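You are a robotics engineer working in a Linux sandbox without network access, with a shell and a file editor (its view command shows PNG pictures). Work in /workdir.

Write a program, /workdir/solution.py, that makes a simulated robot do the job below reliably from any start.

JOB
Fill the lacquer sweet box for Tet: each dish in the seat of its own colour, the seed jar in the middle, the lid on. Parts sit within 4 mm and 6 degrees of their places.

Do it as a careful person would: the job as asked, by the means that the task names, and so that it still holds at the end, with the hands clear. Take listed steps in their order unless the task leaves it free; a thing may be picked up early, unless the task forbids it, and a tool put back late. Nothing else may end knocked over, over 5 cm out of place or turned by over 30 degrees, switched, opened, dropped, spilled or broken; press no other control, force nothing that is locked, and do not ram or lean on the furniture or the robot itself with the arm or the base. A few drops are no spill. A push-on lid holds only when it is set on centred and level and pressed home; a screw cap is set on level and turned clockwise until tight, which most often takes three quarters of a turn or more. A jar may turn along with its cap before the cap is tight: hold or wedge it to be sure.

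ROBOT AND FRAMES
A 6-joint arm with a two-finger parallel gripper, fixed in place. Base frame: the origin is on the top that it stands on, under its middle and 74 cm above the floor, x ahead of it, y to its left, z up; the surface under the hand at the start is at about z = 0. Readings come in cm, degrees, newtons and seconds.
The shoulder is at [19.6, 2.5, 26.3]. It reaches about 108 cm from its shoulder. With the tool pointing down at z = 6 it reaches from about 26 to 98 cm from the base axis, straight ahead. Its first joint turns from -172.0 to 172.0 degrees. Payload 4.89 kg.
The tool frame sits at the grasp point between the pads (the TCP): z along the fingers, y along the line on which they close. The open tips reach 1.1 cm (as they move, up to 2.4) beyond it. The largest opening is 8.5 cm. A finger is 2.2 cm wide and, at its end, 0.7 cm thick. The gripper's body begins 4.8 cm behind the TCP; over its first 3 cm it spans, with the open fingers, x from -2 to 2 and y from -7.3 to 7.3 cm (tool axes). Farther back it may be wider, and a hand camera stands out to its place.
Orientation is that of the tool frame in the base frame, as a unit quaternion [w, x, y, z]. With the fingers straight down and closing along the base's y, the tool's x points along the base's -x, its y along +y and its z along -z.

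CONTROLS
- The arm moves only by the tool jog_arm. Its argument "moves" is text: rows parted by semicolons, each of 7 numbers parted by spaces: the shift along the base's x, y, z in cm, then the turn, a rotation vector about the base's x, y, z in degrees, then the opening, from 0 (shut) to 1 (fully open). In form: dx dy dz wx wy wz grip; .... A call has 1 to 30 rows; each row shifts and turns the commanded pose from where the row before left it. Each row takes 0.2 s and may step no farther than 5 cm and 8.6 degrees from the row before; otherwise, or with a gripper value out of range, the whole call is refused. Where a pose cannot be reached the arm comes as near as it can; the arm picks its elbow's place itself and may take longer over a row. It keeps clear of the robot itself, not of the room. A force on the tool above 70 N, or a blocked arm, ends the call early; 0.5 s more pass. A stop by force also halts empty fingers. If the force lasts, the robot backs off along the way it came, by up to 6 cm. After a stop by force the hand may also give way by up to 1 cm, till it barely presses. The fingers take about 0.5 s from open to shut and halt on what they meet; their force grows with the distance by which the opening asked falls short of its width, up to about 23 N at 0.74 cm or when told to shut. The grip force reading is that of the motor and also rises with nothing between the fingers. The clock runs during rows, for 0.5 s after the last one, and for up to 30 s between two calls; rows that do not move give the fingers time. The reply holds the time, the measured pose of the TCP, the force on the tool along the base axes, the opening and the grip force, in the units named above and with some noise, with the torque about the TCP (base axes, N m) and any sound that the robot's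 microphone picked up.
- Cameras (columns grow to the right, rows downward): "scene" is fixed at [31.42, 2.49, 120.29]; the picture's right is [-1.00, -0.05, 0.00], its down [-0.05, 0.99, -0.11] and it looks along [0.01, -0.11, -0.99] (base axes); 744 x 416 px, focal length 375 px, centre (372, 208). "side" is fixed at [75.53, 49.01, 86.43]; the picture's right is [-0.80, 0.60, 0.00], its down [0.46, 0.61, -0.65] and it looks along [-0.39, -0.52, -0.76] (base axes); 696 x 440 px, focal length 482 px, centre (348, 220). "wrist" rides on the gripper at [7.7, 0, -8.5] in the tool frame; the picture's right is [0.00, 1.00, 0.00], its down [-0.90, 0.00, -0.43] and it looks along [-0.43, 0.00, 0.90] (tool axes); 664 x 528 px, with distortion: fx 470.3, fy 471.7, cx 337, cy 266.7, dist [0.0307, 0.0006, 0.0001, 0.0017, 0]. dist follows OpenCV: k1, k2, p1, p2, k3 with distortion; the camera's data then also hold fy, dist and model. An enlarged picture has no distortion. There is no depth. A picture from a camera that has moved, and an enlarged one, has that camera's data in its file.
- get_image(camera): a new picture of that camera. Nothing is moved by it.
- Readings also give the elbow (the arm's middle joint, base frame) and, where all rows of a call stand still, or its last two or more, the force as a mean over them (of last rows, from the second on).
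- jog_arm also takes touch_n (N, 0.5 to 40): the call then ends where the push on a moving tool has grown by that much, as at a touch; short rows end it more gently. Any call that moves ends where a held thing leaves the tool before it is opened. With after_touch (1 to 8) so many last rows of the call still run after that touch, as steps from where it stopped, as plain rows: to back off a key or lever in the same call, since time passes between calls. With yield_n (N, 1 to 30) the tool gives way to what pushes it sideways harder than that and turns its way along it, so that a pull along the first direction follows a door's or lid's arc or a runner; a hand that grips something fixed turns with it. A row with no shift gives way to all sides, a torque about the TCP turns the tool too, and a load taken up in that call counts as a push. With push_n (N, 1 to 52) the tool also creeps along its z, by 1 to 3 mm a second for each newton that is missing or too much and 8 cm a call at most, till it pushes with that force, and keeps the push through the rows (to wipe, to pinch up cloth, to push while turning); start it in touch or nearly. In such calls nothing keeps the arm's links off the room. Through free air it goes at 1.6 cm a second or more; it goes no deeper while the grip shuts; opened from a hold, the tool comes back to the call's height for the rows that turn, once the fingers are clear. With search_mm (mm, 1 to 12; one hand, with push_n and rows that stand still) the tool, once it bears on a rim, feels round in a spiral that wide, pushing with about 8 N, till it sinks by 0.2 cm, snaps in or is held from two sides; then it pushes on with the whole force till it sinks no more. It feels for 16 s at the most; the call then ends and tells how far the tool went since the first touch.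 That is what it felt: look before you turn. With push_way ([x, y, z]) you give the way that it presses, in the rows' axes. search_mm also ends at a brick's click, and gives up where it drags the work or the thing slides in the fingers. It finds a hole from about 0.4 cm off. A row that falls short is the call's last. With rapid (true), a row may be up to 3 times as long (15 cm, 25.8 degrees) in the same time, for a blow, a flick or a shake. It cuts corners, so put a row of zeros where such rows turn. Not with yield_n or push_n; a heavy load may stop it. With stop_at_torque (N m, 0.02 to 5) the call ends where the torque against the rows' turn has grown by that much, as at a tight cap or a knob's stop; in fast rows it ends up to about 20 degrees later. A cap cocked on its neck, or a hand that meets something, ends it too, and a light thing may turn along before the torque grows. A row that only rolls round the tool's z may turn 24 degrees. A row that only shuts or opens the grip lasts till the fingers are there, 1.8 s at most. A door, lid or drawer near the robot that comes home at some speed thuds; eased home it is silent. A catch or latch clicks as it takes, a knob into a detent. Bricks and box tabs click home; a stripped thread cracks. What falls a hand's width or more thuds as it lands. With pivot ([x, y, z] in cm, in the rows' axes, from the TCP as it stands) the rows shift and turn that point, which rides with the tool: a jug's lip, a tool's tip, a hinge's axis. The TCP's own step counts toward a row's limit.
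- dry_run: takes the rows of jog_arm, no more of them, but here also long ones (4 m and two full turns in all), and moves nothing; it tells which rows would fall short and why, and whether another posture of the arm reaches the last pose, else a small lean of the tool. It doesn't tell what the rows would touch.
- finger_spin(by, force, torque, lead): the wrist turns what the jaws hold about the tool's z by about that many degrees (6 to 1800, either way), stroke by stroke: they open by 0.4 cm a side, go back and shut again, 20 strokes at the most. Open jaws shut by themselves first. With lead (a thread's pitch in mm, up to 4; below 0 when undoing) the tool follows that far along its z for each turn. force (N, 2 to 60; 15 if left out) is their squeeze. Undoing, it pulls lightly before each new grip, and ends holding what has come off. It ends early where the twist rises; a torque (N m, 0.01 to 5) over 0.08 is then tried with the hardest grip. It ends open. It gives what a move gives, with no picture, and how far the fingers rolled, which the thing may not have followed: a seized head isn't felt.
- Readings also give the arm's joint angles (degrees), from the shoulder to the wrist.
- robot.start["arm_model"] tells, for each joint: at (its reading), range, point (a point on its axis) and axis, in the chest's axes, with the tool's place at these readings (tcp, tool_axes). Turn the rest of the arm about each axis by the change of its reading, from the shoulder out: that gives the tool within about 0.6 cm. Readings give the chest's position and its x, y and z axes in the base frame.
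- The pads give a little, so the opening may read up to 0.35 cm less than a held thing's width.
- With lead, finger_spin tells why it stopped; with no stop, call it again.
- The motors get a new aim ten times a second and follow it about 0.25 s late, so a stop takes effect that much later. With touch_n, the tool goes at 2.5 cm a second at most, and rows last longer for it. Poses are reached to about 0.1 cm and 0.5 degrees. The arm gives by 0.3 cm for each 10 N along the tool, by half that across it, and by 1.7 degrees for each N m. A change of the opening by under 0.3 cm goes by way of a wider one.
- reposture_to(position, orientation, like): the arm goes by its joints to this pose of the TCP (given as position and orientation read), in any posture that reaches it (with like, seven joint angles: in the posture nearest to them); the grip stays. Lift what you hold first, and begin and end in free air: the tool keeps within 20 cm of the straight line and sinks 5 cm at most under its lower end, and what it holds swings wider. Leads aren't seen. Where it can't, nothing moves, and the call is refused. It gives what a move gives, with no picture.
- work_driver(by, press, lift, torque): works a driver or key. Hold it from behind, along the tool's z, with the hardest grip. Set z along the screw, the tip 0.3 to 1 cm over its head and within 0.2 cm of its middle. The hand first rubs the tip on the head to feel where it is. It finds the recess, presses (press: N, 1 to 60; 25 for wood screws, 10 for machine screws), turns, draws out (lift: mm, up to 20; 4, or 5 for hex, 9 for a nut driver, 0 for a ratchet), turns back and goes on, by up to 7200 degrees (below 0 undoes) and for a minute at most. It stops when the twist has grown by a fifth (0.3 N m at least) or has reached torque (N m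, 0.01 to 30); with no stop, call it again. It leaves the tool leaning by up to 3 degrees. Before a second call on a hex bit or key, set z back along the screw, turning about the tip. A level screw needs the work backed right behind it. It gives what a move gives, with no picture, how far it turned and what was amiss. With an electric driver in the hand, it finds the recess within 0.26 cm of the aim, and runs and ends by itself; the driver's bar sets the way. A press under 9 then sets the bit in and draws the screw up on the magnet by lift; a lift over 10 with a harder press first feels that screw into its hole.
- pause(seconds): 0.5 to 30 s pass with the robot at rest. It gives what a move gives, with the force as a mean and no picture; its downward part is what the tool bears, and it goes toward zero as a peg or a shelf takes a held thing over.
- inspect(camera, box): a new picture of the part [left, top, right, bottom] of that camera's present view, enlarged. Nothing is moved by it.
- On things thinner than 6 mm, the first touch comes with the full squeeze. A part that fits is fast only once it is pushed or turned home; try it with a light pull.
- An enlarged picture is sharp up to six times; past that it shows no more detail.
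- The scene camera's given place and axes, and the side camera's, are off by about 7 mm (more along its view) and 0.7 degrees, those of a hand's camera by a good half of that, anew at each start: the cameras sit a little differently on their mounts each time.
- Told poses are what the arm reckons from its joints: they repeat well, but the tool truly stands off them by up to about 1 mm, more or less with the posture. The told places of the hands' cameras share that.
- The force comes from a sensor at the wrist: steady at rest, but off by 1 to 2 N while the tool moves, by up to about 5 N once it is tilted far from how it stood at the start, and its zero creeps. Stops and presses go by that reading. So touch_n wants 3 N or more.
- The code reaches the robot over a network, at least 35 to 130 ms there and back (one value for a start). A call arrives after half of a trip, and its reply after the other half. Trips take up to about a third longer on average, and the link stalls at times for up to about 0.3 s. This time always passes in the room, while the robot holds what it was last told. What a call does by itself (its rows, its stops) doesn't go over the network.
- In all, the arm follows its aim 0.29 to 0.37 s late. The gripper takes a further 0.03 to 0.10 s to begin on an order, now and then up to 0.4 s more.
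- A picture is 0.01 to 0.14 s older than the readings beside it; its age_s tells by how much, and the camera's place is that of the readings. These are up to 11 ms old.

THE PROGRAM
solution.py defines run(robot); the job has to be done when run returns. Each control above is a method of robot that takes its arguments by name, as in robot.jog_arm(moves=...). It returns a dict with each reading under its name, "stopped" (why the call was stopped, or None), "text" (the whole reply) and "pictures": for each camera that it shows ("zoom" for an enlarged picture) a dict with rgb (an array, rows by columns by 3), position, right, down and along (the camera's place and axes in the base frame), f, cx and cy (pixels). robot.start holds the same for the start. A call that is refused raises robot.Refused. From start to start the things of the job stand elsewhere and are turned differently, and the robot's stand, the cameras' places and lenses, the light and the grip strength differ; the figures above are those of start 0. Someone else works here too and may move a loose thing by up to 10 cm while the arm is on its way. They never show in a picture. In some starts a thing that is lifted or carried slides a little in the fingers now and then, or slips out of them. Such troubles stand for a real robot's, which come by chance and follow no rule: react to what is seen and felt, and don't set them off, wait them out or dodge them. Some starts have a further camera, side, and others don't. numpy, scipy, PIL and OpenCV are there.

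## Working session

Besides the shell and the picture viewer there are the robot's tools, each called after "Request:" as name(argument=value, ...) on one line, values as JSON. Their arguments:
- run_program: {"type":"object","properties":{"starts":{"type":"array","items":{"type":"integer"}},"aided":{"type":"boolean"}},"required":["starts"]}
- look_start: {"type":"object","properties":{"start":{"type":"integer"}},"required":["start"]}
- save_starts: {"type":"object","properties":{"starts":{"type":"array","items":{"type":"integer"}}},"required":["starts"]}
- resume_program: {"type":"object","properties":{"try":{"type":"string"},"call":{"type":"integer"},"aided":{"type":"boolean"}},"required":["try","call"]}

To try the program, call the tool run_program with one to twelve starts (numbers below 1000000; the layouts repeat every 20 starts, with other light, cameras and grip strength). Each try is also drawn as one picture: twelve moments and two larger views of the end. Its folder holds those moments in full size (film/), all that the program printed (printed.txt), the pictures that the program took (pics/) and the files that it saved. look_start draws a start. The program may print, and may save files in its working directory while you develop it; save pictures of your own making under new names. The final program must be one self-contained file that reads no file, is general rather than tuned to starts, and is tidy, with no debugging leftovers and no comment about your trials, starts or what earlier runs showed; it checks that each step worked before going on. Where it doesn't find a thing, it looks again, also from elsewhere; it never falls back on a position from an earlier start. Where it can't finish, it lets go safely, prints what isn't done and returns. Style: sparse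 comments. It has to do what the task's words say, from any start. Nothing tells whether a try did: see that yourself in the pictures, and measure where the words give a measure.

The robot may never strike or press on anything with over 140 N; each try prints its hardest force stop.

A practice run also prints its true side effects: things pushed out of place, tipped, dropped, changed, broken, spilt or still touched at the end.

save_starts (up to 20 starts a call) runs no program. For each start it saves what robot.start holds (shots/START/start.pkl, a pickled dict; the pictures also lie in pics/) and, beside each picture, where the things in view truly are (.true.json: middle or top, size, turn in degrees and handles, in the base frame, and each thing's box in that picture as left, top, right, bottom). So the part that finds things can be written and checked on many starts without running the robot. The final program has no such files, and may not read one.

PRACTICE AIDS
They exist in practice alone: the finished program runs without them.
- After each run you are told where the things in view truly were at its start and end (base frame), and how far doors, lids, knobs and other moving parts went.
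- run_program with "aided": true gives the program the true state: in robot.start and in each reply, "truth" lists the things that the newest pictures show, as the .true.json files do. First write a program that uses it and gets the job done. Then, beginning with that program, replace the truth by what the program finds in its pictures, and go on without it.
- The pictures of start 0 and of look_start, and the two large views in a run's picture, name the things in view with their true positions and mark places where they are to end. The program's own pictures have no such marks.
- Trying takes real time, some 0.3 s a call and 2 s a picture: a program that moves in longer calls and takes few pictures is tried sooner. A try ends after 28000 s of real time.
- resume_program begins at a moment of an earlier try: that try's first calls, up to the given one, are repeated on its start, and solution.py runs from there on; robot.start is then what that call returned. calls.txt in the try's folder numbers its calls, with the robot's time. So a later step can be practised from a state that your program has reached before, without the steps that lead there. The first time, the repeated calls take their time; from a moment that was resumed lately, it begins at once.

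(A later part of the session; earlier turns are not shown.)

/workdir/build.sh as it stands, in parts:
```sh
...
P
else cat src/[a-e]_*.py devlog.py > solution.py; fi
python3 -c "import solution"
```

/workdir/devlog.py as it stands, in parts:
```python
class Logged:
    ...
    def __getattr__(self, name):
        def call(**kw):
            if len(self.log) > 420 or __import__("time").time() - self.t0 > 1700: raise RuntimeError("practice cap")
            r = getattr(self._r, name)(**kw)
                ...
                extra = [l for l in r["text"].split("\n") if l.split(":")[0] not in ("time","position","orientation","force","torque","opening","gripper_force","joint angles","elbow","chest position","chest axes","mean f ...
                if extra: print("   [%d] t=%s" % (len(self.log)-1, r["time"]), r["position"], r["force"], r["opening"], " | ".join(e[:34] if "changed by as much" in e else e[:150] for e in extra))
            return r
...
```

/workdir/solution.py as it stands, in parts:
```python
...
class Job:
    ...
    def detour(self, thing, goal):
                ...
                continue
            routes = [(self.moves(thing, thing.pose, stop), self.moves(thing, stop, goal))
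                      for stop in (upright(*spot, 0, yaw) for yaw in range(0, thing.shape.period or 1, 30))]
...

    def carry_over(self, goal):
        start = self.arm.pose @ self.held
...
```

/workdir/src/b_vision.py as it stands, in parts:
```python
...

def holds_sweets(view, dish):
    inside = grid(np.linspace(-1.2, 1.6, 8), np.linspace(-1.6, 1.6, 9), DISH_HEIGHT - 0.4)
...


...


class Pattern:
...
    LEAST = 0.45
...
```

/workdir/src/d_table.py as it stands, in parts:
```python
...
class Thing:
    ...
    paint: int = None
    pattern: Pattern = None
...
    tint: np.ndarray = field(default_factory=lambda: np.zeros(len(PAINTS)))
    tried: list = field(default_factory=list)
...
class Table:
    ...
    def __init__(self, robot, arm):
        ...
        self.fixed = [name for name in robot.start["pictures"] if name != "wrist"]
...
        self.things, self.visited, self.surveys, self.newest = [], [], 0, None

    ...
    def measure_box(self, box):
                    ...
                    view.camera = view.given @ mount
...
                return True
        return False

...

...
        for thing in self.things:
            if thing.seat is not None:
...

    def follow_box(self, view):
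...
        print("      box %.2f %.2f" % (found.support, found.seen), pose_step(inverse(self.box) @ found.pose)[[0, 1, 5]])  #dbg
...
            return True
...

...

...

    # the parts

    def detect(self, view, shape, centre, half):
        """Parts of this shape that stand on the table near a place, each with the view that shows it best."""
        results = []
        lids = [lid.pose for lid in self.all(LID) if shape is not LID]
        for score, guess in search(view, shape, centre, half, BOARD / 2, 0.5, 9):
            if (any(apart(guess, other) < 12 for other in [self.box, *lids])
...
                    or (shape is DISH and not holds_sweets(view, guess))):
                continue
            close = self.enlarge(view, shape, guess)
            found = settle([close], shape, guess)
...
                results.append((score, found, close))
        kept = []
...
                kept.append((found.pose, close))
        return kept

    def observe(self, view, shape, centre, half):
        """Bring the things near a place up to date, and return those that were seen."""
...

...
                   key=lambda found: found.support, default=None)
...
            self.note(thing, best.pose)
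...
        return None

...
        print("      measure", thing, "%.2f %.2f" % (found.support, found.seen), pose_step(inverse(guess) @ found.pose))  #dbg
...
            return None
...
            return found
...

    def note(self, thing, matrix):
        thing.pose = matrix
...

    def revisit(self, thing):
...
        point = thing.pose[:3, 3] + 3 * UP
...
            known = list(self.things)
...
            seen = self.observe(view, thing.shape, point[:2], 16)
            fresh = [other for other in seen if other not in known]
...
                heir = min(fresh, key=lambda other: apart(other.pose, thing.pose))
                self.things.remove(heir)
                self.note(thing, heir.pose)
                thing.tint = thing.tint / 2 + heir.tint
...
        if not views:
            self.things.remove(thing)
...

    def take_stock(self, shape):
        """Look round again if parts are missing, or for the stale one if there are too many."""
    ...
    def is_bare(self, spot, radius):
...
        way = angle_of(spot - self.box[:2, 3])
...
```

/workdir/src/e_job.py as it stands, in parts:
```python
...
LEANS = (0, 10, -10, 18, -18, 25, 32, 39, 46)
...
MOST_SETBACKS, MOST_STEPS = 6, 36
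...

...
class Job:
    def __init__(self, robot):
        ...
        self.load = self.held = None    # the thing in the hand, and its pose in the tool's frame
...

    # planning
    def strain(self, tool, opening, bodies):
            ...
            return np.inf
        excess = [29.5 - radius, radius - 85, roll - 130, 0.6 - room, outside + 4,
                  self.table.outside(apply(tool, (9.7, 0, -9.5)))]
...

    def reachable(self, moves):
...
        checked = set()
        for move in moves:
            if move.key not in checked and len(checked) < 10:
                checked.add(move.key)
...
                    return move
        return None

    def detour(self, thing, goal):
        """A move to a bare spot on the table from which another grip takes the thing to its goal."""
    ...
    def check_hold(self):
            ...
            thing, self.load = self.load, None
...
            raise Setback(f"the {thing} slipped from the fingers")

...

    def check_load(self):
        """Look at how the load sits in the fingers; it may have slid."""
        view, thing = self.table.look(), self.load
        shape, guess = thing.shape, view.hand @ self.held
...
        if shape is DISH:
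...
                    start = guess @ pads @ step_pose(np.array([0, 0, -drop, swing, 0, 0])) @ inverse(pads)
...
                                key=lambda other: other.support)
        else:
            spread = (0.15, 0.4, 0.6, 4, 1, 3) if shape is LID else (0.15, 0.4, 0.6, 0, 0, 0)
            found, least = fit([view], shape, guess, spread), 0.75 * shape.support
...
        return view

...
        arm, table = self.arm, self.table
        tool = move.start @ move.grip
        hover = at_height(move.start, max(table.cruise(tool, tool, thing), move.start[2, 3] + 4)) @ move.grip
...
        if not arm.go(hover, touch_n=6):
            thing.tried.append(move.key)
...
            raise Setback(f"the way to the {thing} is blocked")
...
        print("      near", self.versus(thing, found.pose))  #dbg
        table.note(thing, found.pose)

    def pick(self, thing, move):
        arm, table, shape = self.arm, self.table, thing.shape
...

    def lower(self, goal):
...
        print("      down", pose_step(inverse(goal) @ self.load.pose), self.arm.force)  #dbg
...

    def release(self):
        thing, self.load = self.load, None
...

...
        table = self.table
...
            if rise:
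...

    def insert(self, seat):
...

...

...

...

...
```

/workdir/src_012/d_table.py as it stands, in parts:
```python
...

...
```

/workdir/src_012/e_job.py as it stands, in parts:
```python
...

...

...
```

```bash
cd /workdir && cp -r src src_012 && python3 - <<'E'
import re
def sub(path, old, new, count=1):
    s=open(path).read()
    assert s.count(old)>=1, (path, old)
    open(path,'w').write(s.replace(old,new) if count==0 else s.replace(old,new,count))
def between(path, a, b, new):
    s=open(path).read()
    i=s.index(a); j=s.index(b,i)
    open(path,'w').write(s[:i]+new+s[j:])

B='src/b_vision.py'
between(B,'def holds_sweets','class Pattern','''def holds_sweets(view, dish):
    inside = grid(np.linspace(-1.2, 1.6, 8), np.linspace(-1.6, 1.6, 9), DISH_HEIGHT - 0.4)
    return np.median(contrast(view, apply(dish, inside))) > 0.7


def seat_is_filled(view, seat):
    """Half-way up a seat, the camera looks at either its plain floor or at sweets."""
    inside = apply(seat, grid(np.linspace(-0.7, 1.1, 6), np.linspace(-1.1, 1.1, 7), 1.7))
    return view.sees(inside).mean() > 0.7 and np.median(contrast(view, inside)) > 0.9


''')
sub(B,'"""How the sweets lie in a dish. It tells the dish\'s pose where other edges crowd its rim."""','"""How the sweets lie in a dish. It shows a slide in the fingers where other edges crowd the rim."""')

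D='src/d_table.py'
sub(D,'''    pattern: Pattern = None
''','''    pattern: Pattern = None
    fallen: bool = False
''')
sub(D,'''        self.mount, self.box, self.seats = np.eye(4), None, None
''','''        self.mount, self.box, self.first_box, self.seats = np.eye(4), None, None, None
''')
sub(D,'''                self.mount, self.box, self.seats = mount, box, seat_colours(views, box)
''','''                self.mount, self.box, self.first_box, self.seats = mount, box, box, seat_colours(views, box)
''')
between(D,'    def follow_box','    # the parts','''    def fit_box(self, view, guess, spread):
        bodies = [placed(planes, thing.pose if thing.seat is None else guess @ thing.seat)
                  for thing in self.things for planes in thing.shape.body]
        return fit([view], BOX, guess, (spread, spread, 0, 0, 0, 2.5 * spread), bodies)

    def set_box(self, box):
        self.box = box
        for thing in self.things:
            if thing.seat is not None:
                thing.pose = box @ thing.seat

    def follow_box(self, view):
        """Measure the box anew, or look for it near by; what sits in it goes with it."""
        found = self.fit_box(view, self.box, 0.25)
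        print("      box %.2f %.2f" % (found.support, found.seen), pose_step(inverse(self.box) @ found.pose)[[0, 1, 5]])  #dbg
        if found.support > 0.2:
            trust = min(1.0, 16 * found.support * found.seen)
            self.set_box(self.box @ step_pose(trust * pose_step(inverse(self.box) @ found.pose)))
            return True
        centre = self.box[:2, 3]
        guesses = [guess for _, guess in search(view, BOX, centre, 13, 0, 0.15, 4)]
        if self.seated(DISH):
            guesses += [guess @ inverse(dish_seat(0)) for _, guess in search(view, DISH, centre, 19, FLOOR, 0.5, 4)]
        guesses = [at_height(turned_like(guess, self.box, BOX.period), self.box[2, 3]) for guess in guesses]
        found = max((self.fit_box(view, guess, 0.5) for guess in guesses), default=found,
                    key=lambda other: other.support * (other.seen > 0.07))
        print("      box elsewhere %.2f %.2f" % (found.support, found.seen), pose_step(inverse(self.box) @ found.pose)[[0, 1, 5]])  #dbg
        if found.support > BOX.support:
            self.set_box(found.pose)
        return found.support > BOX.support

    def sits(self, view, thing):
        """Whether a thing that was set into the box shows in its seat."""
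        if thing.shape is DISH:
            return seat_is_filled(view, thing.pose)
        spread = (0.1, 0.1, 0.1, 0, 0, 1 if thing.shape.period else 0)
        found = fit([view], thing.shape, thing.pose, spread, self.bodies(thing))
        print("      sits", thing, "%.2f %.2f" % (found.support, found.seen), pose_step(inverse(thing.pose) @ found.pose))  #dbg
        return found.support > 0.7 * thing.shape.support and apart(found.pose, thing.pose) < 0.4

    def review(self, things, view=None):
        """Check the box and these things in it; what seems amiss gets another look."""
        covered = self.covered()
        for roll, z in ((0, 19), (90, 21), (-90, 27), (0, 33)):
            view = view or self.look_at(self.box[:3, 3] + 3 * UP, self.arm.bearing(self.box[:3, 3]) + roll, 2, z)
            found = covered or self.follow_box(view)
            if found:
                things = [thing for thing in things if not self.sits(view, thing)]
                if not things:
                    return
            view = None
        require(found, "the box is not where it was")
        for thing in things:
            thing.seat, thing.fallen = None, True
        raise Setback("not in its seat: " + ", ".join(map(str, things)))

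    def review_all(self, view=None):
        self.review([thing for thing in self.things if thing.seat is not None], view)

''')
between(D,'    def detect','    def observe','''    def detect(self, view, shape, centre, half):
        """Parts of this shape that stand on the table near a place, each with the view that shows it best."""
        results = []
        lids = [lid.pose for lid in self.all(LID) if shape is not LID]
        for score, guess in search(view, shape, centre, half, BOARD / 2, 0.5, 9):
            if (any(apart(guess, other) < 12 for other in [self.box, *lids])
                    or any(apart(guess, found.pose) < 6.2 and score < best - 0.12 for best, found, _ in results)
                    or (shape is DISH and not holds_sweets(view, guess))):
                continue
            close = self.enlarge(view, shape, guess)
            found = settle([close], shape, guess)
            if found.support > max(shape.support, (1.3 - score) * (shape is DISH)) and found.seen > 0.55:
                results.append((score, found, close))
        kept = []
        for _, found, close in sorted(results, key=lambda r: -r[0] - r[1].support):
            if all(apart(found.pose, other) > 6.2 for other, _ in kept):
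                kept.append((found.pose, close))
        return kept

''')
between(D,'    def hunt','    def note','''    def hunt(self, thing):
        """Look from three sides for a thing that fell and may lie tilted, or on top of others."""
        shape, point = thing.shape, lifted(thing.pose[:2, 3], 5)
        views = [self.look_at(point, self.arm.bearing(point) + roll, 3, 16 + shape.top) for roll in (-110, 0, 110)]
        guesses = [guess for view in views for base in (BOARD / 2, 2.4, 4.4)
                   for _, guess in search(view, shape, point[:2], 9, base, 0.36, 4)
                   if shape is not DISH or holds_sweets(view, guess)]
        taken = [other.pose for other in self.all(shape) if other is not thing]
        fits = [settle(views, shape, guess, self.bodies(thing), 12) for guess in [thing.pose, *guesses]]
        best = max((found for found in fits if all(np.linalg.norm((found.pose - other)[:3, 3]) > 2.5 for other in taken)),
                   key=lambda found: found.support, default=None)
        print("      hunt", len(guesses), best and ("%.2f" % best.support, pose_step(best.pose)))  #dbg
        if best and best.support > shape.support:
            self.note(thing, best.pose)
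            return views
        return None

    def pin_down(self, views, thing, guess):
        """The thing's exact pose from the last, closest view; the others help to tell its height."""
        shape, view, bodies = thing.shape, views[-1], self.bodies(thing)
        if apart(guess, self.box) < 14:
            found = settle(views, shape, guess, bodies)
            return found if found.support > 0.8 * shape.support else None
        found = settle([view], shape, guess, bodies)
        print("      measure", thing, "%.2f %.2f" % (found.support, found.seen), pose_step(inverse(guess) @ found.pose))  #dbg
        if found.support < shape.support or apart(found.pose, guess) > 1.5:
            return None
        if tilt_of(found.pose) > 0.1:
            return settle(views, shape, found.pose, bodies)
        ray, spread = apply(found.pose, shape.level * UP) - view.eye, (0.15, 0.15, 0, 0, 0, bool(shape.period))
        drops = [self.box[2, 3] + level - found.pose[2, 3] for level in (0, BOARD)]
        fits = [fit(views, shape, shifted(found.pose, ray * drop / ray[2]), spread, bodies)
                for drop in drops if abs(drop) < 0.6]
        print("      levels", np.array(drops), ["%.2f" % f.support for f in fits])  #dbg
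        if not fits:
            return found
        return fit([view], shape, max(fits, key=lambda other: other.support).pose, spread, bodies)

''')
between(D,'    def revisit','    def take_stock','''    def revisit(self, thing):
        """Look closely at a thing, which may have been moved. Returns the views of it; none if it is gone."""
        point = thing.pose[:3, 3] + 3 * UP
        in_box = apart(thing.pose, self.box) < 14
        for swing, back, z in () if in_box else ((0, 9, 15.5), (30, 12, 19), (-30, 14, 22)):
            known = list(self.things)
            view = self.look_at(point, angle_of(point - self.box[:3, 3]) + swing, back, z + thing.shape.top)
            seen = self.observe(view, thing.shape, point[:2], 16)
            fresh = [other for other in seen if other not in known]
            if fresh and thing not in seen:
                heir = min(fresh, key=lambda other: apart(other.pose, thing.pose))
                self.things.remove(heir)
                self.note(thing, heir.pose)
                thing.tint = thing.tint / 2 + heir.tint
            if fresh or thing in seen:
                return [view]
        views = self.hunt(thing) if in_box or thing.fallen else None
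        if not views:
            self.things.remove(thing)
        return views

''')
sub(D,'"""Whether the table runs on without an edge from the box to all round the spot."""','"""Whether the table shows no edge round the spot."""')

J='src/e_job.py'
sub(J,'NUDGES = ((0, 0), (0, 0), (0, 0.15), (0, -0.15), (0.13, 0), (-0.13, 0), (0.1, 0.3), (0.1, -0.3))',
 'NUDGES = ((0, 0), (0, 0.16), (0, -0.16), (0.14, 0), (0.05, 0.32), (0.05, -0.32), (-0.14, 0), (0.25, 0))')
sub(J,'MOST_SETBACKS, MOST_STEPS = 6, 36','MOST_SETBACKS, MOST_STEPS = 6, 36\nMOST_BOX_SHIFT = 4.3')
sub(J,'radius - 87, roll','radius - 85, roll')
between(J,'    def reachable','    def detour','''    def reachable(self, moves):
        """The first move that the arm can make, with some room for error at its start."""
        checked = set()
        for move in moves:
            if move.key not in checked and len(checked) < 10:
                checked.add(move.key)
                start, goal = (shifted(end, -0.5 * UP) @ move.grip for end in (move.start, move.goal))
                radius, angle = self.arm.polar(wrist_of(start))
                start = shifted(start, lifted(heading(angle), 0) * (1.2 if radius > 60 else -0.4))
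                if self.arm.reaches(*(shifted(end, z * UP) for end in (start, goal) for z in (6, 0, 6))):
                    return move
        return None

''')
sub(J,'''            thing.pose = at_height(levelled(self.arm.pose @ self.held), BOARD / 2)
''','''            thing.pose, thing.fallen = at_height(levelled(self.arm.pose @ self.held), BOARD / 2), True
''')
between(J,'    def check_load','    def lower','''    def check_load(self):
        """Look at how the load sits in the fingers; it may have slid."""
        view, thing = self.table.look(), self.load
        shape, guess = thing.shape, view.hand @ self.held
        pads = pose((shape.top - shape.depth / 2) * UP)
        if shape is DISH:
            found, least = Fit(guess), Pattern.LEAST
            for drop, swing in itertools.product((0, 0.5, 1.0), (0, 10, -10)):
                if found.support < 0.75:
                    start = guess @ pads @ step_pose(np.array([0, 0, -drop, swing, 0, 0])) @ inverse(pads)
                    found = max(found, thing.pattern.follow(view, start, (0.1, 0.3, 0.5, 5, 0.5, 0.5)),
                                key=lambda other: other.support)
        else:
            spread = (0.15, 0.4, 0.6, 4, 1, 3) if shape is LID else (0.15, 0.4, 0.6, 0, 0, 0)
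            found, least = fit([view], shape, guess, spread), 0.75 * shape.support
        slide = np.abs(pose_step(inverse(guess @ pads) @ found.pose @ pads))
        print("      held %.2f" % found.support, pose_step(inverse(guess @ pads) @ found.pose @ pads), self.arm.opening)  #dbg
        # The light on the sweets changes as the hand turns, so a small shift is no slide.
        if found.support > least and (shape is not DISH or slide[1:3].max() > 0.25 or slide[3] > 3.5):
            self.held = inverse(view.hand) @ found.pose
        thing.pose = view.hand @ self.held
        return view

    def approach(self, thing, move, views):
        """Bring the open hand over the thing and measure it from there."""
        arm, table = self.arm, self.table
        tool = move.start @ move.grip
        hover = at_height(move.start, max(table.cruise(tool, tool, thing), move.start[2, 3] + 4)) @ move.grip
        inward = lifted(unit((table.box - hover)[:2, 3]), 0) * (apart(hover, table.box) > 14)
        table.travel(arm.within(shifted(hover, 6 * inward), 29), move.opening)
        if not arm.go(hover, touch_n=6):
            thing.tried.append(move.key)
            arm.go(shifted(arm.aim, 4 * inward), speed=0.3)
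            raise Setback(f"the way to the {thing} is blocked")
        found = table.pin_down([*views, table.look()], thing, move.start)
        require(found, f"the {thing} is not where it was")
        print("      near", self.versus(thing, found.pose))  #dbg
        table.note(thing, found.pose)

    def pick(self, thing, move):
        arm, table, shape = self.arm, self.table, thing.shape
        tool = thing.pose @ move.grip
        arm.go(shifted(tool, (shape.depth + 1) * UP), speed=0.4)
        still = fit([table.look()], shape, thing.pose, (0.1, 0.1, 0.1, 0, 0, 0), table.bodies(thing))
        print("      still %.2f %.2f" % (still.support, still.seen))  #dbg
        require(still.support > 0.65 * shape.support, f"the {thing} is not where it was")
        thing.tried.append(move.key)
        require(arm.go(tool, touch_n=5, speed=0.08), f"the fingers did not get down to the {thing}")
        arm.set_opening(0)
        if abs(arm.opening - shape.width) > 0.4:
            arm.set_opening(move.opening)
            raise Setback(f"the fingers did not close on the {thing}")
        view = table.look()
        aside = apply(inverse(view.hand) @ thing.pose, (shape.top - shape.depth / 2) * UP)[1]
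        thing.pose = shifted(thing.pose, -aside * view.hand[:3, 1])
        if shape is DISH:
            found = fit([view], DISH, thing.pose, (0.12, 0.12, 0, 0, 0, 0.5))
            print("      closed %.2f" % found.support, pose_step(inverse(thing.pose) @ found.pose), aside)  #dbg
            thing.pose = thing.pose @ step_pose(0.6 * pose_step(inverse(thing.pose) @ found.pose))
            thing.pattern = Pattern(view, thing.pose)
        thing.fallen = False
        self.load, self.held = thing, inverse(view.hand) @ thing.pose

''')
between(J,'    def lower','    def release','''    def lower(self, goal):
        """Let the load down until it bears; True if it does so at the goal's height."""
        self.carry(shifted(goal, -0.7 * UP), touch_n=4, speed=0.04)
        print("      down", pose_step(inverse(goal) @ self.load.pose), self.arm.force)  #dbg
        return bool(self.arm.stopped) and self.load.pose[2, 3] - goal[2, 3] < 0.4

''')
between(J,'    def insert','    # the order of work','''    def aim(self, seat):
        """Look at the load and the box, and return the seat's present pose."""
        table = self.table
        for rise in (0, 6, 6):
            if rise:
                self.carry(shifted(self.load.pose, rise * UP), speed=0.4)
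            view = self.check_load()
            if self.load.shape is LID or table.follow_box(view):
                return table.box @ seat
        raise Setback("the box is not where it was")

    def insert(self, seat):
        thing, table = self.load, self.table
        self.carry_over(table.box @ seat)
        over, low, snags = self.load.pose[2, 3], WALL_TOP + 0.5, 0
        for nudge in NUDGES:
            goal = self.aim(seat) @ pose((*nudge, 0))
            if self.load.pose[2, 3] > low + 0.5 or apart(self.load.pose, goal) > 1:
                if apart(self.load.pose, goal) > 1:
                    self.carry_over(goal)
                    goal = self.aim(seat) @ pose((*nudge, 0))
                require(self.carry(at_height(goal, over), speed=0.4), f"the {thing} cannot be brought over its place")
                if not self.carry(at_height(goal, low), touch_n=4, speed=0.08):
                    self.carry(at_height(self.load.pose, over), speed=0.3)
                    snags += 1
                    require(snags < 4, f"something is in the way of the {thing}")
                    continue
                goal = self.aim(seat) @ pose((*nudge, 0))
                if self.load.pose[2, 3] > low + 1.5 or apart(self.load.pose, goal) > 1:
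                    continue
            self.carry(at_height(goal, low))
            if self.lower(goal):
                break
            self.carry(at_height(self.load.pose, low), speed=0.2)
        else:
            raise Setback(f"the {thing} does not go into its place")
        if thing.shape is LID:
            self.carry(shifted(self.load.pose, -0.5 * UP), touch_n=8, speed=0.02)
            print("      press", pose_step(inverse(goal) @ self.load.pose), self.arm.force)  #dbg
        self.release()
        thing.seat, thing.pose = seat, table.box @ seat
        if thing.shape is LID:
            self.arm.go(shifted(self.arm.aim, 6 * UP))
        table.review([thing], table.look())

    def draw_box_back(self):
        """Pull a box that was moved out of reach part of the way back, by the wall of an empty seat."""
        arm, table = self.arm, self.table
        way = lifted((table.first_box - table.box)[:2, 3], 0)
        shift = unit(way) * min(np.linalg.norm(way), MOST_BOX_SHIFT)
        empty = set(table.seats) - {table.seats[dish.paint] for dish in table.seated(DISH)}
        bodies = table.bodies()
        grips = [upright(0, 0, 0, angle) @ tool_pose((9.35, 0, WALL_TOP - 1 + tip_reach(0.7)), side)
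                 for angle in empty for side in (90, -90)]
        grip = min(grips, key=lambda g: self.strain(table.box @ g, 2.5, bodies) - (table.box @ g)[:3, 3] @ unit(way))
        table.travel(shifted(table.box @ grip, 6 * UP), 2.5)
        before = table.box
        require(table.follow_box(table.look()) and apart(table.box, before) < 1, "the box is not where it was")
        tool = table.box @ grip
        require(arm.go(tool, touch_n=5, speed=0.1), "the fingers did not get down to the box's wall")
        arm.set_opening(0)
        if 0.2 < arm.opening < 1.2:
            self.box_drawn = True
            arm.go(shifted(tool, shift), touch_n=20, speed=0.1)
            table.set_box(shifted(table.box, lifted((arm.pose - tool)[:2, 3], 0)))
        arm.set_opening(2.5)
        arm.go(shifted(arm.aim, 6 * UP), speed=0.3)
        table.review_all()

''')
between(J,'    def put_in','    def let_go','''    def put_in(self, thing):
        table, shape = self.table, thing.shape
        if shape is JAR:
            table.review_all()
        views = table.revisit(thing)
        print("==", thing, thing.tint.round(1), self.versus(thing, thing.pose))  #dbg
        if not views or thing is not self.choose(shape):
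            return
        goal = table.box @ self.seat_of(thing)
        # What lies in the box or aslant cannot be measured well: it goes back on the table first.
        astray = thing.home is not thing.pose
        direct = None if astray and shape is not LID else self.reachable(self.moves(thing, thing.pose, goal))
        if not direct and not self.reachable(self.moves(thing, goal, goal)):
            if shape is DISH and not self.box_drawn and apart(table.box, table.first_box) > 1.5:
                return self.draw_box_back()
            return self.blocked.append(thing)
        move = direct or self.detour(thing, goal)
        if not move:
            return self.blocked.append(thing)
        print("   move", bool(direct), move.key, "cost %.0f" % move.cost, move.opening)  #dbg
        seat = inverse(table.box) @ move.goal
        if shape is LID and not table.covered():
            table.travel(at_height(move.goal, 9) @ move.grip)
            table.review_all(table.look())
        self.approach(thing, move, views)
        self.pick(thing, move)
        if direct:
            self.insert(seat)
        else:
            self.set_down(move.goal)
            thing.tried.clear()
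        self.blocked.clear()

''')
sub(J,'''        self.blocked = []
''','''        self.blocked, self.box_drawn = [], False
''')
sub(J,'table.review_box()\n                table.take_stock','table.review_all()\n                table.take_stock')
E
grep -n "review_box\|\.measure(" src/*.py; ./build.sh
```

```text
(no output)
```

```bash
cd /workdir && cat > ed.py <<'E'
def sub(path, old, new):
    s=open(path).read()
    assert s.count(old)==1, (path, s.count(old), old)
    open(path,'w').write(s.replace(old,new))
def between(path, a, b, new):
    s=open(path).read()
    i=s.index(a); j=s.index(b,i)
    open(path,'w').write(s[:i]+new+s[j:])
A,B,C,D,J=('src/'+n+'.py' for n in ('a_geometry','b_vision','c_arm','d_table','e_job'))
E
python3 - <<'E'
from ed import *
between(J,'    def carry_over','    def check_load','''    def carry_over(self, goal, rise=0):
        start = self.arm.pose @ self.held
        z = self.table.cruise(self.arm.pose, goal @ inverse(self.held), self.load)
        z += rise + self.load.shape.radius * np.sin(np.radians(tilt_of(start)))
        z = max(z, start[2, 3] + 1.5 * (start[2, 3] < 6))
        require(self.carry(at_height(start, z), speed=0.35) and self.carry(at_height(goal, z), speed=0.7),
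                f"the {self.load} could not be carried to its place")

''')
between(J,'    def aim','        if thing.shape is LID:\n            self.carry(shifted(self.load.pose, -0.5','''    def sight(self):
        """Look at the load and the box below it, which a lid hides; False if the box is not seen."""
        view = self.check_load()
        return self.load.shape is LID or self.table.follow_box(view)

    def sink(self, spot):
        """Carry the load over its spot in the box and down between its neighbours; False if it snags."""
        table, rise = self.table, 0
        for _ in range(4):
            self.carry_over(table.box @ spot, rise)
            if not self.sight():
                rise = 5
            elif apart(self.load.pose, table.box @ spot) < 1.2:
                break
        else:
            raise Setback("the box is not where it was")
        goal = table.box @ spot
        over = at_height(goal, table.cruise(goal, goal, self.load))
        self.carry(over, speed=0.4)
        if self.carry(at_height(goal, POISE), touch_n=4, speed=0.08):
            return True
        self.carry(at_height(self.load.pose, over[2, 3]), speed=0.3)
        return False

    def insert(self, seat):
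        thing, table, poised, snags = self.load, self.table, False, 0
        for nudge in NUDGES:
            spot = seat @ pose((*nudge, 0))
            if not poised and not self.sink(spot):
                snags += 1
                require(snags < 5, f"something is in the way of the {thing}")
                continue
            self.sight()
            goal = table.box @ spot
            poised = apart(self.load.pose, goal) < 1.2
            if poised:
                self.carry(at_height(goal, POISE), speed=0.3)
                if self.lower(goal):
                    break
                self.carry(at_height(self.load.pose, POISE), speed=0.2)
        else:
            raise Setback(f"the {thing} does not go into its place")
''')
sub(J,'MOST_BOX_SHIFT = 4.3','MOST_BOX_SHIFT = 4.3\nPOISE = WALL_TOP + 0.5')
between(J,'        # What lies in the box','        print("   move"','''        direct = self.reachable(self.moves(thing, thing.pose, goal))
        if not direct and not self.reachable(self.moves(thing, goal, goal)):
            if shape is DISH and not self.box_drawn and apart(table.box, table.first_box) > 1.5:
                return self.draw_box_back()
            return self.blocked.append(thing)
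        # What lies in the box or aslant cannot be measured well, so it goes back on the table first.
        astray = shape is not LID and (apart(thing.pose, table.box) < 14 or tilt_of(thing.pose) > 10)
        move = (astray and self.way_home(thing)) or (not astray and direct) or self.detour(thing, goal) or direct
        if not move:
            return self.blocked.append(thing)
''')
sub(J,'bool(direct), move.key','move is direct, move.key')
sub(J,'''        if direct:
            self.insert(seat)''','''        if move is direct:
            self.insert(seat)''')
between(J,'    def detour','            routes = [(self.moves','''    def crowded(self, thing, spot):
        return any(np.linalg.norm(other.pose[:2, 3] - spot) < other.shape.radius + thing.shape.radius - 1
                   for other in self.table.things if other is not thing)

    def way_home(self, thing):
        if thing.home is None or apart(thing.home, self.table.box) < 17:
            return None
        return self.reachable(self.moves(thing, thing.pose, thing.home))

    def detour(self, thing, goal):
        """A move to a bare spot on the table from which another grip takes the thing to its goal."""
        table, radius = self.table, thing.shape.radius
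        front = self.arm.polar(table.box[:3, 3])[1]
        spots = [table.box[:2, 3] + (BOX.radius + radius + gap) * heading(front + swing)
                 for gap in (2.5, 7) for swing in sorted(range(-80, 81, 10), key=abs)]
        looked = []
        for spot in spots:
            crowded = any(np.linalg.norm(other.pose[:2, 3] - spot) < other.shape.radius + radius + 1.5
                          for other in table.things if other is not thing)
            if crowded or len(looked) > 5 or any(np.linalg.norm(spot - other) < 5 for other in looked):
                continue
''')
between(J,'    def crowded','    def way_home','')
sub(J,'''        if thing.home is None or apart(thing.home, self.table.box) < 17:
            return None
''','''        others = [other.pose for other in self.table.things if other is not thing]
        if thing.home is None or apart(thing.home, self.table.box) < 17 or min(apart(thing.home, p) for p in others) < 8:
            return None
''')
sub(D,'found.support > 0.7 * thing.shape.support and','found.support > max(0.7 * thing.shape.support, 0.2) and')
sub(D,'''        best = max((found for found in fits if all(np.linalg.norm((found.pose - other)[:3, 3]) > 2.5 for other in taken)),
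                   key=lambda found: found.support, default=None)
''','''        fits = [found for found in fits if all(np.linalg.norm((found.pose - other)[:3, 3]) > 2.5 for other in taken)
                and (shape is not DISH or sum(holds_sweets(view, found.pose) for view in views) > 1)]
        best = max(fits, key=lambda found: found.support, default=None)
''')
E
cat > devdrop.py <<'E'

_insert, _dropped = Job.insert, set()
_rng = np.random.default_rng()
def _drop_insert(self, seat):
    thing = self.load
    if str(thing) in _dropped or (thing.shape is DISH and len(_dropped) in (0, 2, 4) and not _dropped.add(str(thing))):
        return _insert(self, seat)
    _dropped.add(str(thing))
    goal, start = self.table.box @ seat, self.load.pose
    at = self.arm.path(self.arm.pose, goal @ inverse(self.held))
    share = _rng.uniform(0.72, 0.97)
    place = levelled(at(share) @ self.held)
    self.carry_over(place)
    print("DROP", thing, "%.2f" % share, pose_step(inverse(self.table.box) @ self.load.pose))
    self.arm.set_opening(8.5)
    self.check_hold()
Job.insert = _drop_insert
E
python3 - <<'E'
s=open('/workdir/build.sh').read()
s=s.replace("else cat src/[a-e]_*.py devlog.py > solution.py; fi","elif [ \"$1\" = drop ]; then cat src/[a-e]_*.py devlog.py devdrop.py > solution.py\nelse cat src/[a-e]_*.py devlog.py > solution.py; fi")
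open('/workdir/build.sh','w').write(s)
s=open('/workdir/devlog.py').read()
s=s.replace('> 420 or','> 600 or').replace('> 1700','> 2600')
s=s.replace('''                if extra: print(''','''                extra = [e for e in extra if "changed by as much" not in e]
                if extra: print(''')
open('/workdir/devlog.py','w').write(s)
E
./build.sh
```

```text
(no output)
```

Request:
run_program(starts=[0,4,9,10,5,14], aided=true)

```text
start 0: the program ran to its end; ended at 495 s after 254 calls; force stops 0; side effects: none; picture: runs/013_start0/film.png
truly, at the start (base frame, cm): lacquer sweet box middle [33.0, -8.0, 1.6], turned 90.0 degrees; blue sweet dish middle [56.5, -59.2, 1.8], turned -116.0 degrees; red sweet dish middle [48.7, -44.9, 1.8], turned -127.0 degrees; white sweet dish middle [52.7, -23.8, 1.8], turned -98.0 degrees; green sweet dish middle [19.8, -32.0, 2.6], turned -14.0 degrees; pink sweet dish middle [17.5, -50.0, 2.6], turned -2.0 degrees; yellow sweet dish middle [32.0, -30.8, 2.6], turned 108.0 degrees; seed jar middle [51.8, 11.6, 2.8], turned 96.0 degrees; lacquer lid middle [31.6, 26.6, 5.4], turned 89.0 degrees; racket charging dock middle [7.0, -64.0, 30.1], turned -180.0 degrees; bamboo board middle [27.5, -40.8, 0.6], turned 85.0 degrees
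truly, at the end (base frame, cm): lacquer sweet box middle [33.0, -8.0, 1.6], turned 90.0 degrees; blue sweet dish middle [26.7, -8.0, 3.4], turned -90.0 degrees; red sweet dish middle [39.2, -7.9, 3.4], turned 90.0 degrees; white sweet dish middle [36.2, -13.4, 3.4], turned 30.0 degrees; green sweet dish middle [29.9, -2.6, 3.4], turned -150.0 degrees; pink sweet dish middle [29.9, -13.5, 3.4], turned -29.0 degrees; yellow sweet dish middle [36.0, -2.5, 3.4], turned 150.0 degrees; seed jar middle [33.0, -8.0, 4.4], turned -53.0 degrees; lacquer lid middle [33.0, -8.0, 6.2], turned -149.0 degrees; bamboo board middle [27.5, -40.8, 0.6], turned 85.0 degrees; bamboo board middle [30.4, 23.1, 0.6], turned 89.0 degrees
254 The box is filled and closed.
real 521 s cpu 27 s

start 4: the program ran to its end; ended at 527 s after 278 calls; force stops 0; side effects: none; picture: runs/013_start4/film.png
truly, at the start (base frame, cm): lacquer sweet box middle [33.0, -8.0, 1.6], turned 90.0 degrees; blue sweet dish middle [50.4, -32.3, 1.8], turned -5.0 degrees; red sweet dish middle [49.3, -42.5, 1.8], turned 102.0 degrees; white sweet dish middle [21.7, -30.0, 2.6], turned -6.0 degrees; green sweet dish middle [23.2, -51.3, 2.6], turned 122.0 degrees; pink sweet dish middle [34.0, -39.4, 2.6], turned -171.0 degrees; yellow sweet dish middle [31.2, -29.1, 2.6], turned -92.0 degrees; seed jar middle [18.5, 19.5, 3.6], turned 138.0 degrees; lacquer lid middle [39.3, 27.6, 5.4], turned -10.0 degrees; bamboo board middle [27.3, 25.0, 0.6], turned 78.0 degrees
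truly, at the end (base frame, cm): lacquer sweet box middle [33.0, -8.0, 1.6], turned 90.0 degrees; blue sweet dish middle [26.7, -8.0, 3.4], turned -90.0 degrees; red sweet dish middle [39.3, -7.9, 3.4], turned 90.0 degrees; white sweet dish middle [36.2, -13.4, 3.4], turned 30.0 degrees; green sweet dish middle [29.9, -2.6, 3.4], turned -150.0 degrees; pink sweet dish middle [29.9, -13.4, 3.4], turned -30.0 degrees; yellow sweet dish middle [36.0, -2.5, 3.4], turned 150.0 degrees; seed jar middle [33.0, -8.1, 4.4], turned 105.0 degrees; lacquer lid middle [33.1, -8.0, 6.2], turned 149.0 degrees; bamboo board middle [30.3, -39.6, 0.6], turned 88.0 degrees; bamboo board middle [27.3, 25.0, 0.6], turned 78.0 degrees
278 The box is filled and closed.
real 537 s cpu 26 s

start 9: the program ran to its end; ended at 512 s after 277 calls; force stops 0; side effects: none; picture: runs/013_start9/film.png
truly, at the start (base frame, cm): lacquer sweet box middle [28.3, 17.3, 1.6], turned 134.0 degrees; blue sweet dish middle [60.2, -4.9, 2.6], turned 152.0 degrees; red sweet dish middle [63.8, 5.6, 1.8], turned 129.0 degrees; white sweet dish middle [55.6, 19.3, 1.8], turned -104.0 degrees; green sweet dish middle [79.6, -2.6, 1.8], turned -17.0 degrees; pink sweet dish middle [52.5, -17.8, 2.6], turned 54.0 degrees; yellow sweet dish middle [39.4, -9.4, 2.6], turned -79.0 degrees; seed jar middle [38.9, 44.3, 2.8], turned 7.0 degrees; lacquer lid middle [3.7, 41.9, 5.4], turned 135.0 degrees; bamboo board middle [5.3, 38.5, 0.6], turned 135.0 degrees
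truly, at the end (base frame, cm): lacquer sweet box middle [28.3, 17.3, 1.6], turned 134.0 degrees; blue sweet dish middle [23.8, 12.9, 3.4], turned -45.0 degrees; red sweet dish middle [32.7, 21.6, 3.4], turned 135.0 degrees; white sweet dish middle [34.3, 15.6, 3.4], turned 75.0 degrees; green sweet dish middle [22.2, 19.0, 3.4], turned -106.0 degrees; pink sweet dish middle [29.9, 11.2, 3.4], turned 15.0 degrees; yellow sweet dish middle [26.7, 23.3, 3.4], turned -165.0 degrees; seed jar middle [28.2, 17.3, 4.4], turned -128.0 degrees; lacquer lid middle [28.3, 17.2, 6.2], turned -105.0 degrees; bamboo board middle [49.0, -6.1, 0.6], turned 138.0 degrees; bamboo board middle [5.3, 38.5, 0.6], turned 135.0 degrees
truly, parts that move: racket key slides from 0 (shut) to 2 (open) mm: -0 at the start, -0 to -0 on the way, -0 at the end
 54 the blue dish is not where it was
277 The box is filled and closed.
real 543 s cpu 29 s

start 10: the program ran to its end; ended at 491 s after 254 calls; force stops 0; side effects: none; picture: runs/013_start10/film.png
truly, at the start (base frame, cm): lacquer sweet box middle [33.0, -3.0, 1.6], turned 90.0 degrees; blue sweet dish middle [50.9, -30.6, 1.8], turned -14.0 degrees; red sweet dish middle [28.9, -41.1, 2.6], turned -35.0 degrees; white sweet dish middle [37.2, -29.5, 2.6], turned 77.0 degrees; green sweet dish middle [46.4, -46.3, 1.8], turned -131.0 degrees; pink sweet dish middle [16.8, -41.7, 2.6], turned 99.0 degrees; yellow sweet dish middle [22.2, -27.2, 2.6], turned 132.0 degrees; seed jar middle [49.2, 3.2, 2.8], turned 172.0 degrees; lacquer lid middle [34.1, 32.0, 5.4], turned 8.0 degrees; bamboo board middle [27.1, -35.7, 0.6], turned 81.0 degrees
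truly, at the end (base frame, cm): lacquer sweet box middle [33.0, -3.0, 1.6], turned 90.0 degrees; blue sweet dish middle [26.8, -3.0, 3.4], turned -90.0 degrees; red sweet dish middle [39.2, -3.0, 3.4], turned 90.0 degrees; white sweet dish middle [36.2, -8.4, 3.4], turned 30.0 degrees; green sweet dish middle [30.0, 2.4, 3.4], turned -150.0 degrees; pink sweet dish middle [29.9, -8.5, 3.4], turned -30.0 degrees; yellow sweet dish middle [36.1, 2.4, 3.4], turned 150.0 degrees; seed jar middle [33.0, -2.9, 4.4], turned 21.0 degrees; lacquer lid middle [33.0, -3.0, 6.2], turned 150.0 degrees; bamboo board middle [31.0, 28.5, 0.6], turned 90.0 degrees; bamboo board middle [27.1, -35.7, 0.6], turned 81.0 degrees
254 The box is filled and closed.
real 527 s cpu 27 s

start 5: the program ran to its end; ended at 446 s after 242 calls; force stops 0; side effects: none; picture: runs/013_start5/film.png
truly, at the start (base frame, cm): lacquer sweet box middle [44.8, 1.9, 1.6], turned -165.0 degrees; blue sweet dish middle [44.0, -35.4, 2.3], turned -55.0 degrees; red sweet dish middle [55.9, -23.1, 1.8], turned 100.0 degrees; white sweet dish middle [17.9, -26.2, 2.6], turned 136.0 degrees; green sweet dish middle [29.0, -45.1, 2.6], turned -167.0 degrees; pink sweet dish middle [28.9, -32.4, 2.6], turned 105.0 degrees; yellow sweet dish middle [35.8, -21.5, 2.6], turned 132.0 degrees; seed jar middle [51.2, 23.3, 2.8], turned 117.0 degrees; lacquer lid middle [32.2, 37.0, 5.4], turned 90.0 degrees; bamboo board middle [28.4, -32.5, 0.6], turned 105.0 degrees
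truly, at the end (base frame, cm): lacquer sweet box middle [44.8, 1.9, 1.6], turned -165.0 degrees; blue sweet dish middle [46.4, -4.1, 3.4], turned 14.0 degrees; red sweet dish middle [43.1, 8.0, 3.4], turned -165.0 degrees; white sweet dish middle [49.2, 6.3, 3.4], turned 135.0 degrees; green sweet dish middle [40.3, -2.4, 3.4], turned -45.0 degrees; pink sweet dish middle [50.8, 0.3, 3.4], turned 75.0 degrees; yellow sweet dish middle [38.8, 3.5, 3.4], turned -106.0 degrees; seed jar middle [44.9, 1.9, 4.4], turned 67.0 degrees; lacquer lid middle [44.9, 1.9, 6.2], turned -46.0 degrees; bamboo board middle [31.0, 33.5, 0.6], turned 90.0 degrees; bamboo board middle [28.4, -32.5, 0.6], turned 105.0 degrees
242 The box is filled and closed.
real 479 s cpu 30 s

start 14: the program ran to its end; ended at 394 s after 251 calls; force stops 0; side effects: none; picture: runs/013_start14/film.png
truly, at the start (base frame, cm): lacquer sweet box middle [32.6, -47.1, 1.6], turned 90.0 degrees; blue sweet dish middle [40.0, -94.3, 2.6], turned 106.0 degrees; red sweet dish middle [30.8, -82.6, 2.6], turned -180.0 degrees; white sweet dish middle [57.1, -57.7, 1.8], turned -159.0 degrees; green sweet dish middle [29.6, -91.8, 2.6], turned -92.0 degrees; pink sweet dish middle [19.8, -86.8, 2.6], turned 100.0 degrees; yellow sweet dish middle [22.5, -74.4, 2.6], turned 172.0 degrees; seed jar middle [49.0, -40.1, 2.8], turned 144.0 degrees; lacquer lid middle [35.1, -12.3, 5.4], turned -84.0 degrees
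truly, at the end (base frame, cm): lacquer sweet box middle [32.6, -47.1, 1.6], turned 90.0 degrees; blue sweet dish middle [40.0, -94.3, 2.6], turned 106.0 degrees; red sweet dish middle [38.9, -47.0, 3.4], turned 90.0 degrees; white sweet dish middle [35.9, -52.5, 3.4], turned 30.0 degrees; green sweet dish middle [29.6, -41.7, 3.4], turned -150.0 degrees; pink sweet dish middle [29.5, -52.6, 3.4], turned -31.0 degrees; yellow sweet dish middle [35.8, -41.7, 3.4], turned 149.0 degrees; seed jar middle [49.0, -40.1, 2.8], turned 144.0 degrees; lacquer lid middle [35.1, -12.3, 5.4], turned -84.0 degrees; bamboo board middle [28.6, -16.4, 0.6], turned 91.0 degrees; bamboo board middle [29.4, -81.3, 0.6], turned 88.0 degrees
251 Not in place: blue dish, jar, lid
real 460 s cpu 34 s
```

```bash
cd /workdir; grep -n "survey\|== \|move\|bare" runs/013_start14/trace.txt | sed 's/  */ /g' | cut -c1-330 | head -40; python3 - <<'E'
import pickle
log=pickle.load(open('/workdir/runs/013_start14/log.pkl','rb'))
k=0
for i,(n,kw,r) in enumerate(log):
    if n=='dry_run' and 'every' not in r['text'] and k<6: k+=1;print(i,r['text'][:260])
E
sed -n '/ 4[5-9] ==/,/ 7[0-9] /p' runs/013_start9/trace.txt | sed 's/  */ /g' | cut -c1-140 | head -20
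```

```text
2: 39 survey [('lid', [35.4, -11.9, 0.6]), ('jar', [49.0, -40.1, -0.0]), ('dish', [57.3, -57.9, -0.1]), ('dish', [39.7, -95.0, 0.5]), ('dish', [30.5, -82.6, 0.7]), ('dish', [22.3, -74.4, 0.6]), ('dish', [19.3, -87.1, 0.4]), ('dish', [29.2, -91.8, 0.8])]
3: 43 == green dish [-10.8 -12.2 0. -10.5 -12.1 -10.3] ('gree', array([-0.05, -0.46, -0.21, -0.73]))
4: 44 move True (90, -18) cost 21 6.6
22: 74 == blue dish [-19.9 -19.1 -19. 0. -17. -15.1] ('blue', array([ 0.06, -0.6 , -0.21, -0.77]))
23: 77 bare [ 42.54 -64.8 ] [0.4 2.23 5.06 7.44]
24: 79 bare [ 35.86 -67.16] [0.51 2.24 5.38 7.48]
25: 81 bare [ 16.76 -59.99] [0.16 0.85 2.46 5.22]
26: 83 bare [ 40.8 -70.52] [0.5 2.02 4.12 6.86]
27: 86 == yellow dish [-11.9 0. -8.8 -14.5 -14.9 -13.8] ('yell', array([-0.14, -0.2 , -0.24, -0.28]))
28: 87 move True (-90, 0) cost 4 6.6
40:109 == blue dish [-24.7 -23.7 -23.6 0. -21.1 -18.7] ('blue', array([ 0.05, -0.5 , -0.16, -0.78]))
41:112 bare [ 42.62 -64.68] [0.38 2.03 5.12 7.27]
42:114 bare [ 35.94 -67.05] [0.51 2.27 4.87 7.43]
43:116 bare [ 28.86 -66.99] [0.53 2.01 3.74 7.23]
44:118 bare [ 22.22 -64.51] [0.45 2.25 3.66 5.66]
45:120 bare [ 16.83 -59.91] [0.15 0.65 2.57 5.49]
46:122 bare [ 40.89 -70.4 ] [0.48 1.84 4.1 6.76]
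47:124 == pink dish [-14.1 -18.1 -21.8 -18. 0. -18. ] ('pink', array([-0.15, -0.25, -0.17, -1.01]))
48:125 move True (-90, 0) cost 24 6.6
60:147 == blue dish [-29.5 -28.4 -28.2 0. -25.2 -22.3] ('blue', array([ 0.03, -0.45, -0.17, -0.78]))
61:150 bare [ 42.68 -64.75] [0.36 1.98 4.64 7.34]
62:152 bare [ 36. -67.12] [0.51 2.3 5.36 7.98]
63:154 bare [ 28.92 -67.06] [0.52 1.95 3.57 6.25]
64:156 bare [ 22.28 -64.59] [0.43 2.3 3.57 5.36]
65:158 bare [ 16.89 -59.99] [0.16 0.86 3.01 5.77]
66:160 bare [ 40.95 -70.47] [0.5 1.86 4.53 6.52]
67:163 == red dish [ 0. -57.5 -51.2 -57.1 -34.8 -57.1] ('red ', array([-0.04, -0.47, -0.44, -0.26]))
68:164 move True (-90, 0) cost 5 6.6
80:186 == blue dish [-39.7 -38.2 -38. 0. -33.9 -30.1] ('blue', array([ 0.14, -0.67, -0.25, -0.75]))
81:189 bare [ 42.7 -64.64] [0.36 1.99 4.58 7.63]
82:191 bare [ 36.02 -67.02] [0.51 2.3 4.91 8.04]
83:193 bare [ 28.94 -66.97] [0.53 2.11 3.65 7.03]
84:195 bare [ 22.3 -64.49] [0.43 2.31 3.65 5.67]
85:197 bare [ 16.9 -59.9] [0.16 0.81 3.16 5.93]
86:199 bare [ 40.97 -70.36] [0.49 1.93 4.44 7.67]
87:201 == white dish [-5.8 -5.8 -5.5 -4.3 -5.6 0. ] ('whit', array([-0.24, -0.06, 0.05, -1.04]))
88:202 move True (-90, -10) cost 14 6.6
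100:225 == blue dish [-44.8 -43.1 -42.9 0. -38.3 -34. ] ('blue', array([ 0.09, -0.59, -0.23, -0.83]))
101:228 bare [ 42.77 -64.68] [0.36 2. 4.73 7.16]
102:230 bare [ 36.09 -67.06] [0.48 2.15 4.83 7.63]
234 would fall short: row 6, 7, 8, 9 (row 6: joint 3 at its end (1 is at the shoulder); short by 3.3 cm and 3.0 degrees; another posture of the arm reaches the last pose)
236 would fall short: row 6, 7, 8, 9 (row 6: joint 3 at its end (1 is at the shoulder); short by 3.3 cm and 3.0 degrees; another posture of the arm reaches the last pose)
238 would fall short: row 6, 7, 8 (row 6: joint 3 at its end (1 is at the shoulder); short by 3.3 cm and 3.0 degrees; another posture of the arm reaches the last pose)
244 would fall short: row 6, 7, 8, 9 (row 6: joint 3 at its end (1 is at the shoulder); short by 3.2 cm and 3.0 degrees; another posture of the arm reaches the last pose)
246 would fall short: row 6, 7, 8 (row 6: joint 3 at its end (1 is at the shoulder); short by 3.2 cm and 3.0 degrees; another posture of the arm reaches the last pose)
248 would fall short: row 6, 7, 8, 9 (row 6: joint 3 at its end (1 is at the shoulder); short by 3.2 cm and 3.0 degrees; another posture of the arm reaches the last pose)
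```

```bash
cd /workdir && cat > stats.py <<'E'
import sys,re,numpy as np,collections
np.set_printoptions(precision=2,suppress=True,linewidth=200)
S=collections.defaultdict(list)
vec=lambda l:np.array(re.search(r'\[([^\]]*)\]',l)[1].replace(',',' ').split(),float)
for p in sys.argv[1:]:
    who=''
    for l in open(p+'/trace.txt'):
        w=l.split()
        if len(w)<2: continue
        tag=f"{p.split('start')[1]}:{w[0]}"
        if w[1]=='==': who=w[2]
        kind='dish' if who not in('jar','lid') else who
        if w[1] in('still','closed','held'): S[w[1]+' '+kind].append((float(w[2]),tag+who[:3]))
        if w[1]=='box' and w[2]!='elsewhere': S['box'].append((float(w[2]),tag))
        if w[1]=='sits': S['sits '+w[2]].append((float(w[3]),tag))
        if w[1]=='measure': S['measure '+kind].append((float(re.search(r' (\d\.\d\d) ',l)[1]),tag+who[:3]))
        if w[1]=='down':
            z=vec(l)[2];S['down'].append((z,tag+who[:3]))
for k,v in sorted(S.items()):
    v.sort()
    if k=='down': print(k,np.percentile([a for a,_ in v if a<.4],[0,10,50,90,100]),[x for x in v if x[0]>.24 and not .7<x[0]<.95],'~.8:',[t for a,t in v if .7<a<.95])
    else: print(k,len(v),'median %.2f'%np.median([a for a,_ in v]),v[:4])
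E
python3 stats.py runs/013*
```

```text
box 139 median 0.45 [(0.0, '5:197'), (0.05, '5:201'), (0.06, '5:205'), (0.15, '9:248')]
closed dish 40 median 0.81 [(0.47, '5:123blu'), (0.57, '0:57blu'), (0.59, '0:98gre'), (0.59, '4:101gre')]
down [-0.1  -0.04  0.01  0.07  0.36] [(np.float64(0.36), '14:68gre'), (np.float64(0.56), '5:199jar'), (np.float64(0.57), '14:60gre'), (np.float64(1.42), '4:61blu')] ~.8: ['10:59blu', '9:76blu', '0:61blu', '4:105gre', '5:203jar', '14:64gre']
held dish 72 median 0.88 [(0.69, '5:57yel'), (0.7, '0:101gre'), (0.7, '0:104gre'), (0.7, '5:129blu')]
held jar 12 median 0.57 [(0.51, '5:197jar'), (0.51, '5:205jar'), (0.55, '4:237jar'), (0.55, '5:194jar')]
held lid 10 median 0.38 [(0.27, '9:266lid'), (0.28, '9:263lid'), (0.37, '4:267lid'), (0.38, '0:243lid')]
measure dish 41 median 0.90 [(0.71, '5:74gre'), (0.72, '4:96gre'), (0.74, '5:118blu'), (0.79, '10:179red')]
measure jar 5 median 0.67 [(0.63, '10:203jar'), (0.66, '0:205jar'), (0.67, '4:229jar'), (0.67, '9:221jar')]
measure lid 5 median 0.31 [(0.21, '9:254lid'), (0.29, '5:221lid'), (0.31, '4:258lid'), (0.39, '0:234lid')]
sits jar 10 median 0.54 [(0.42, '5:216'), (0.42, '9:237'), (0.43, '5:210'), (0.51, '4:252')]
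sits lid 7 median 0.25 [(0.16, '5:239'), (0.18, '9:273'), (0.22, '5:241'), (0.25, '9:276')]
still dish 41 median 0.87 [(0.12, '9:54blu'), (0.59, '10:92gre'), (0.6, '4:98gre'), (0.74, '5:76gre')]
still jar 5 median 0.60 [(0.54, '10:205jar'), (0.57, '9:223jar'), (0.6, '5:188jar'), (0.61, '0:207jar')]
still lid 5 median 0.34 [(0.23, '9:256lid'), (0.27, '5:223lid'), (0.34, '4:260lid'), (0.41, '0:236lid')]
```

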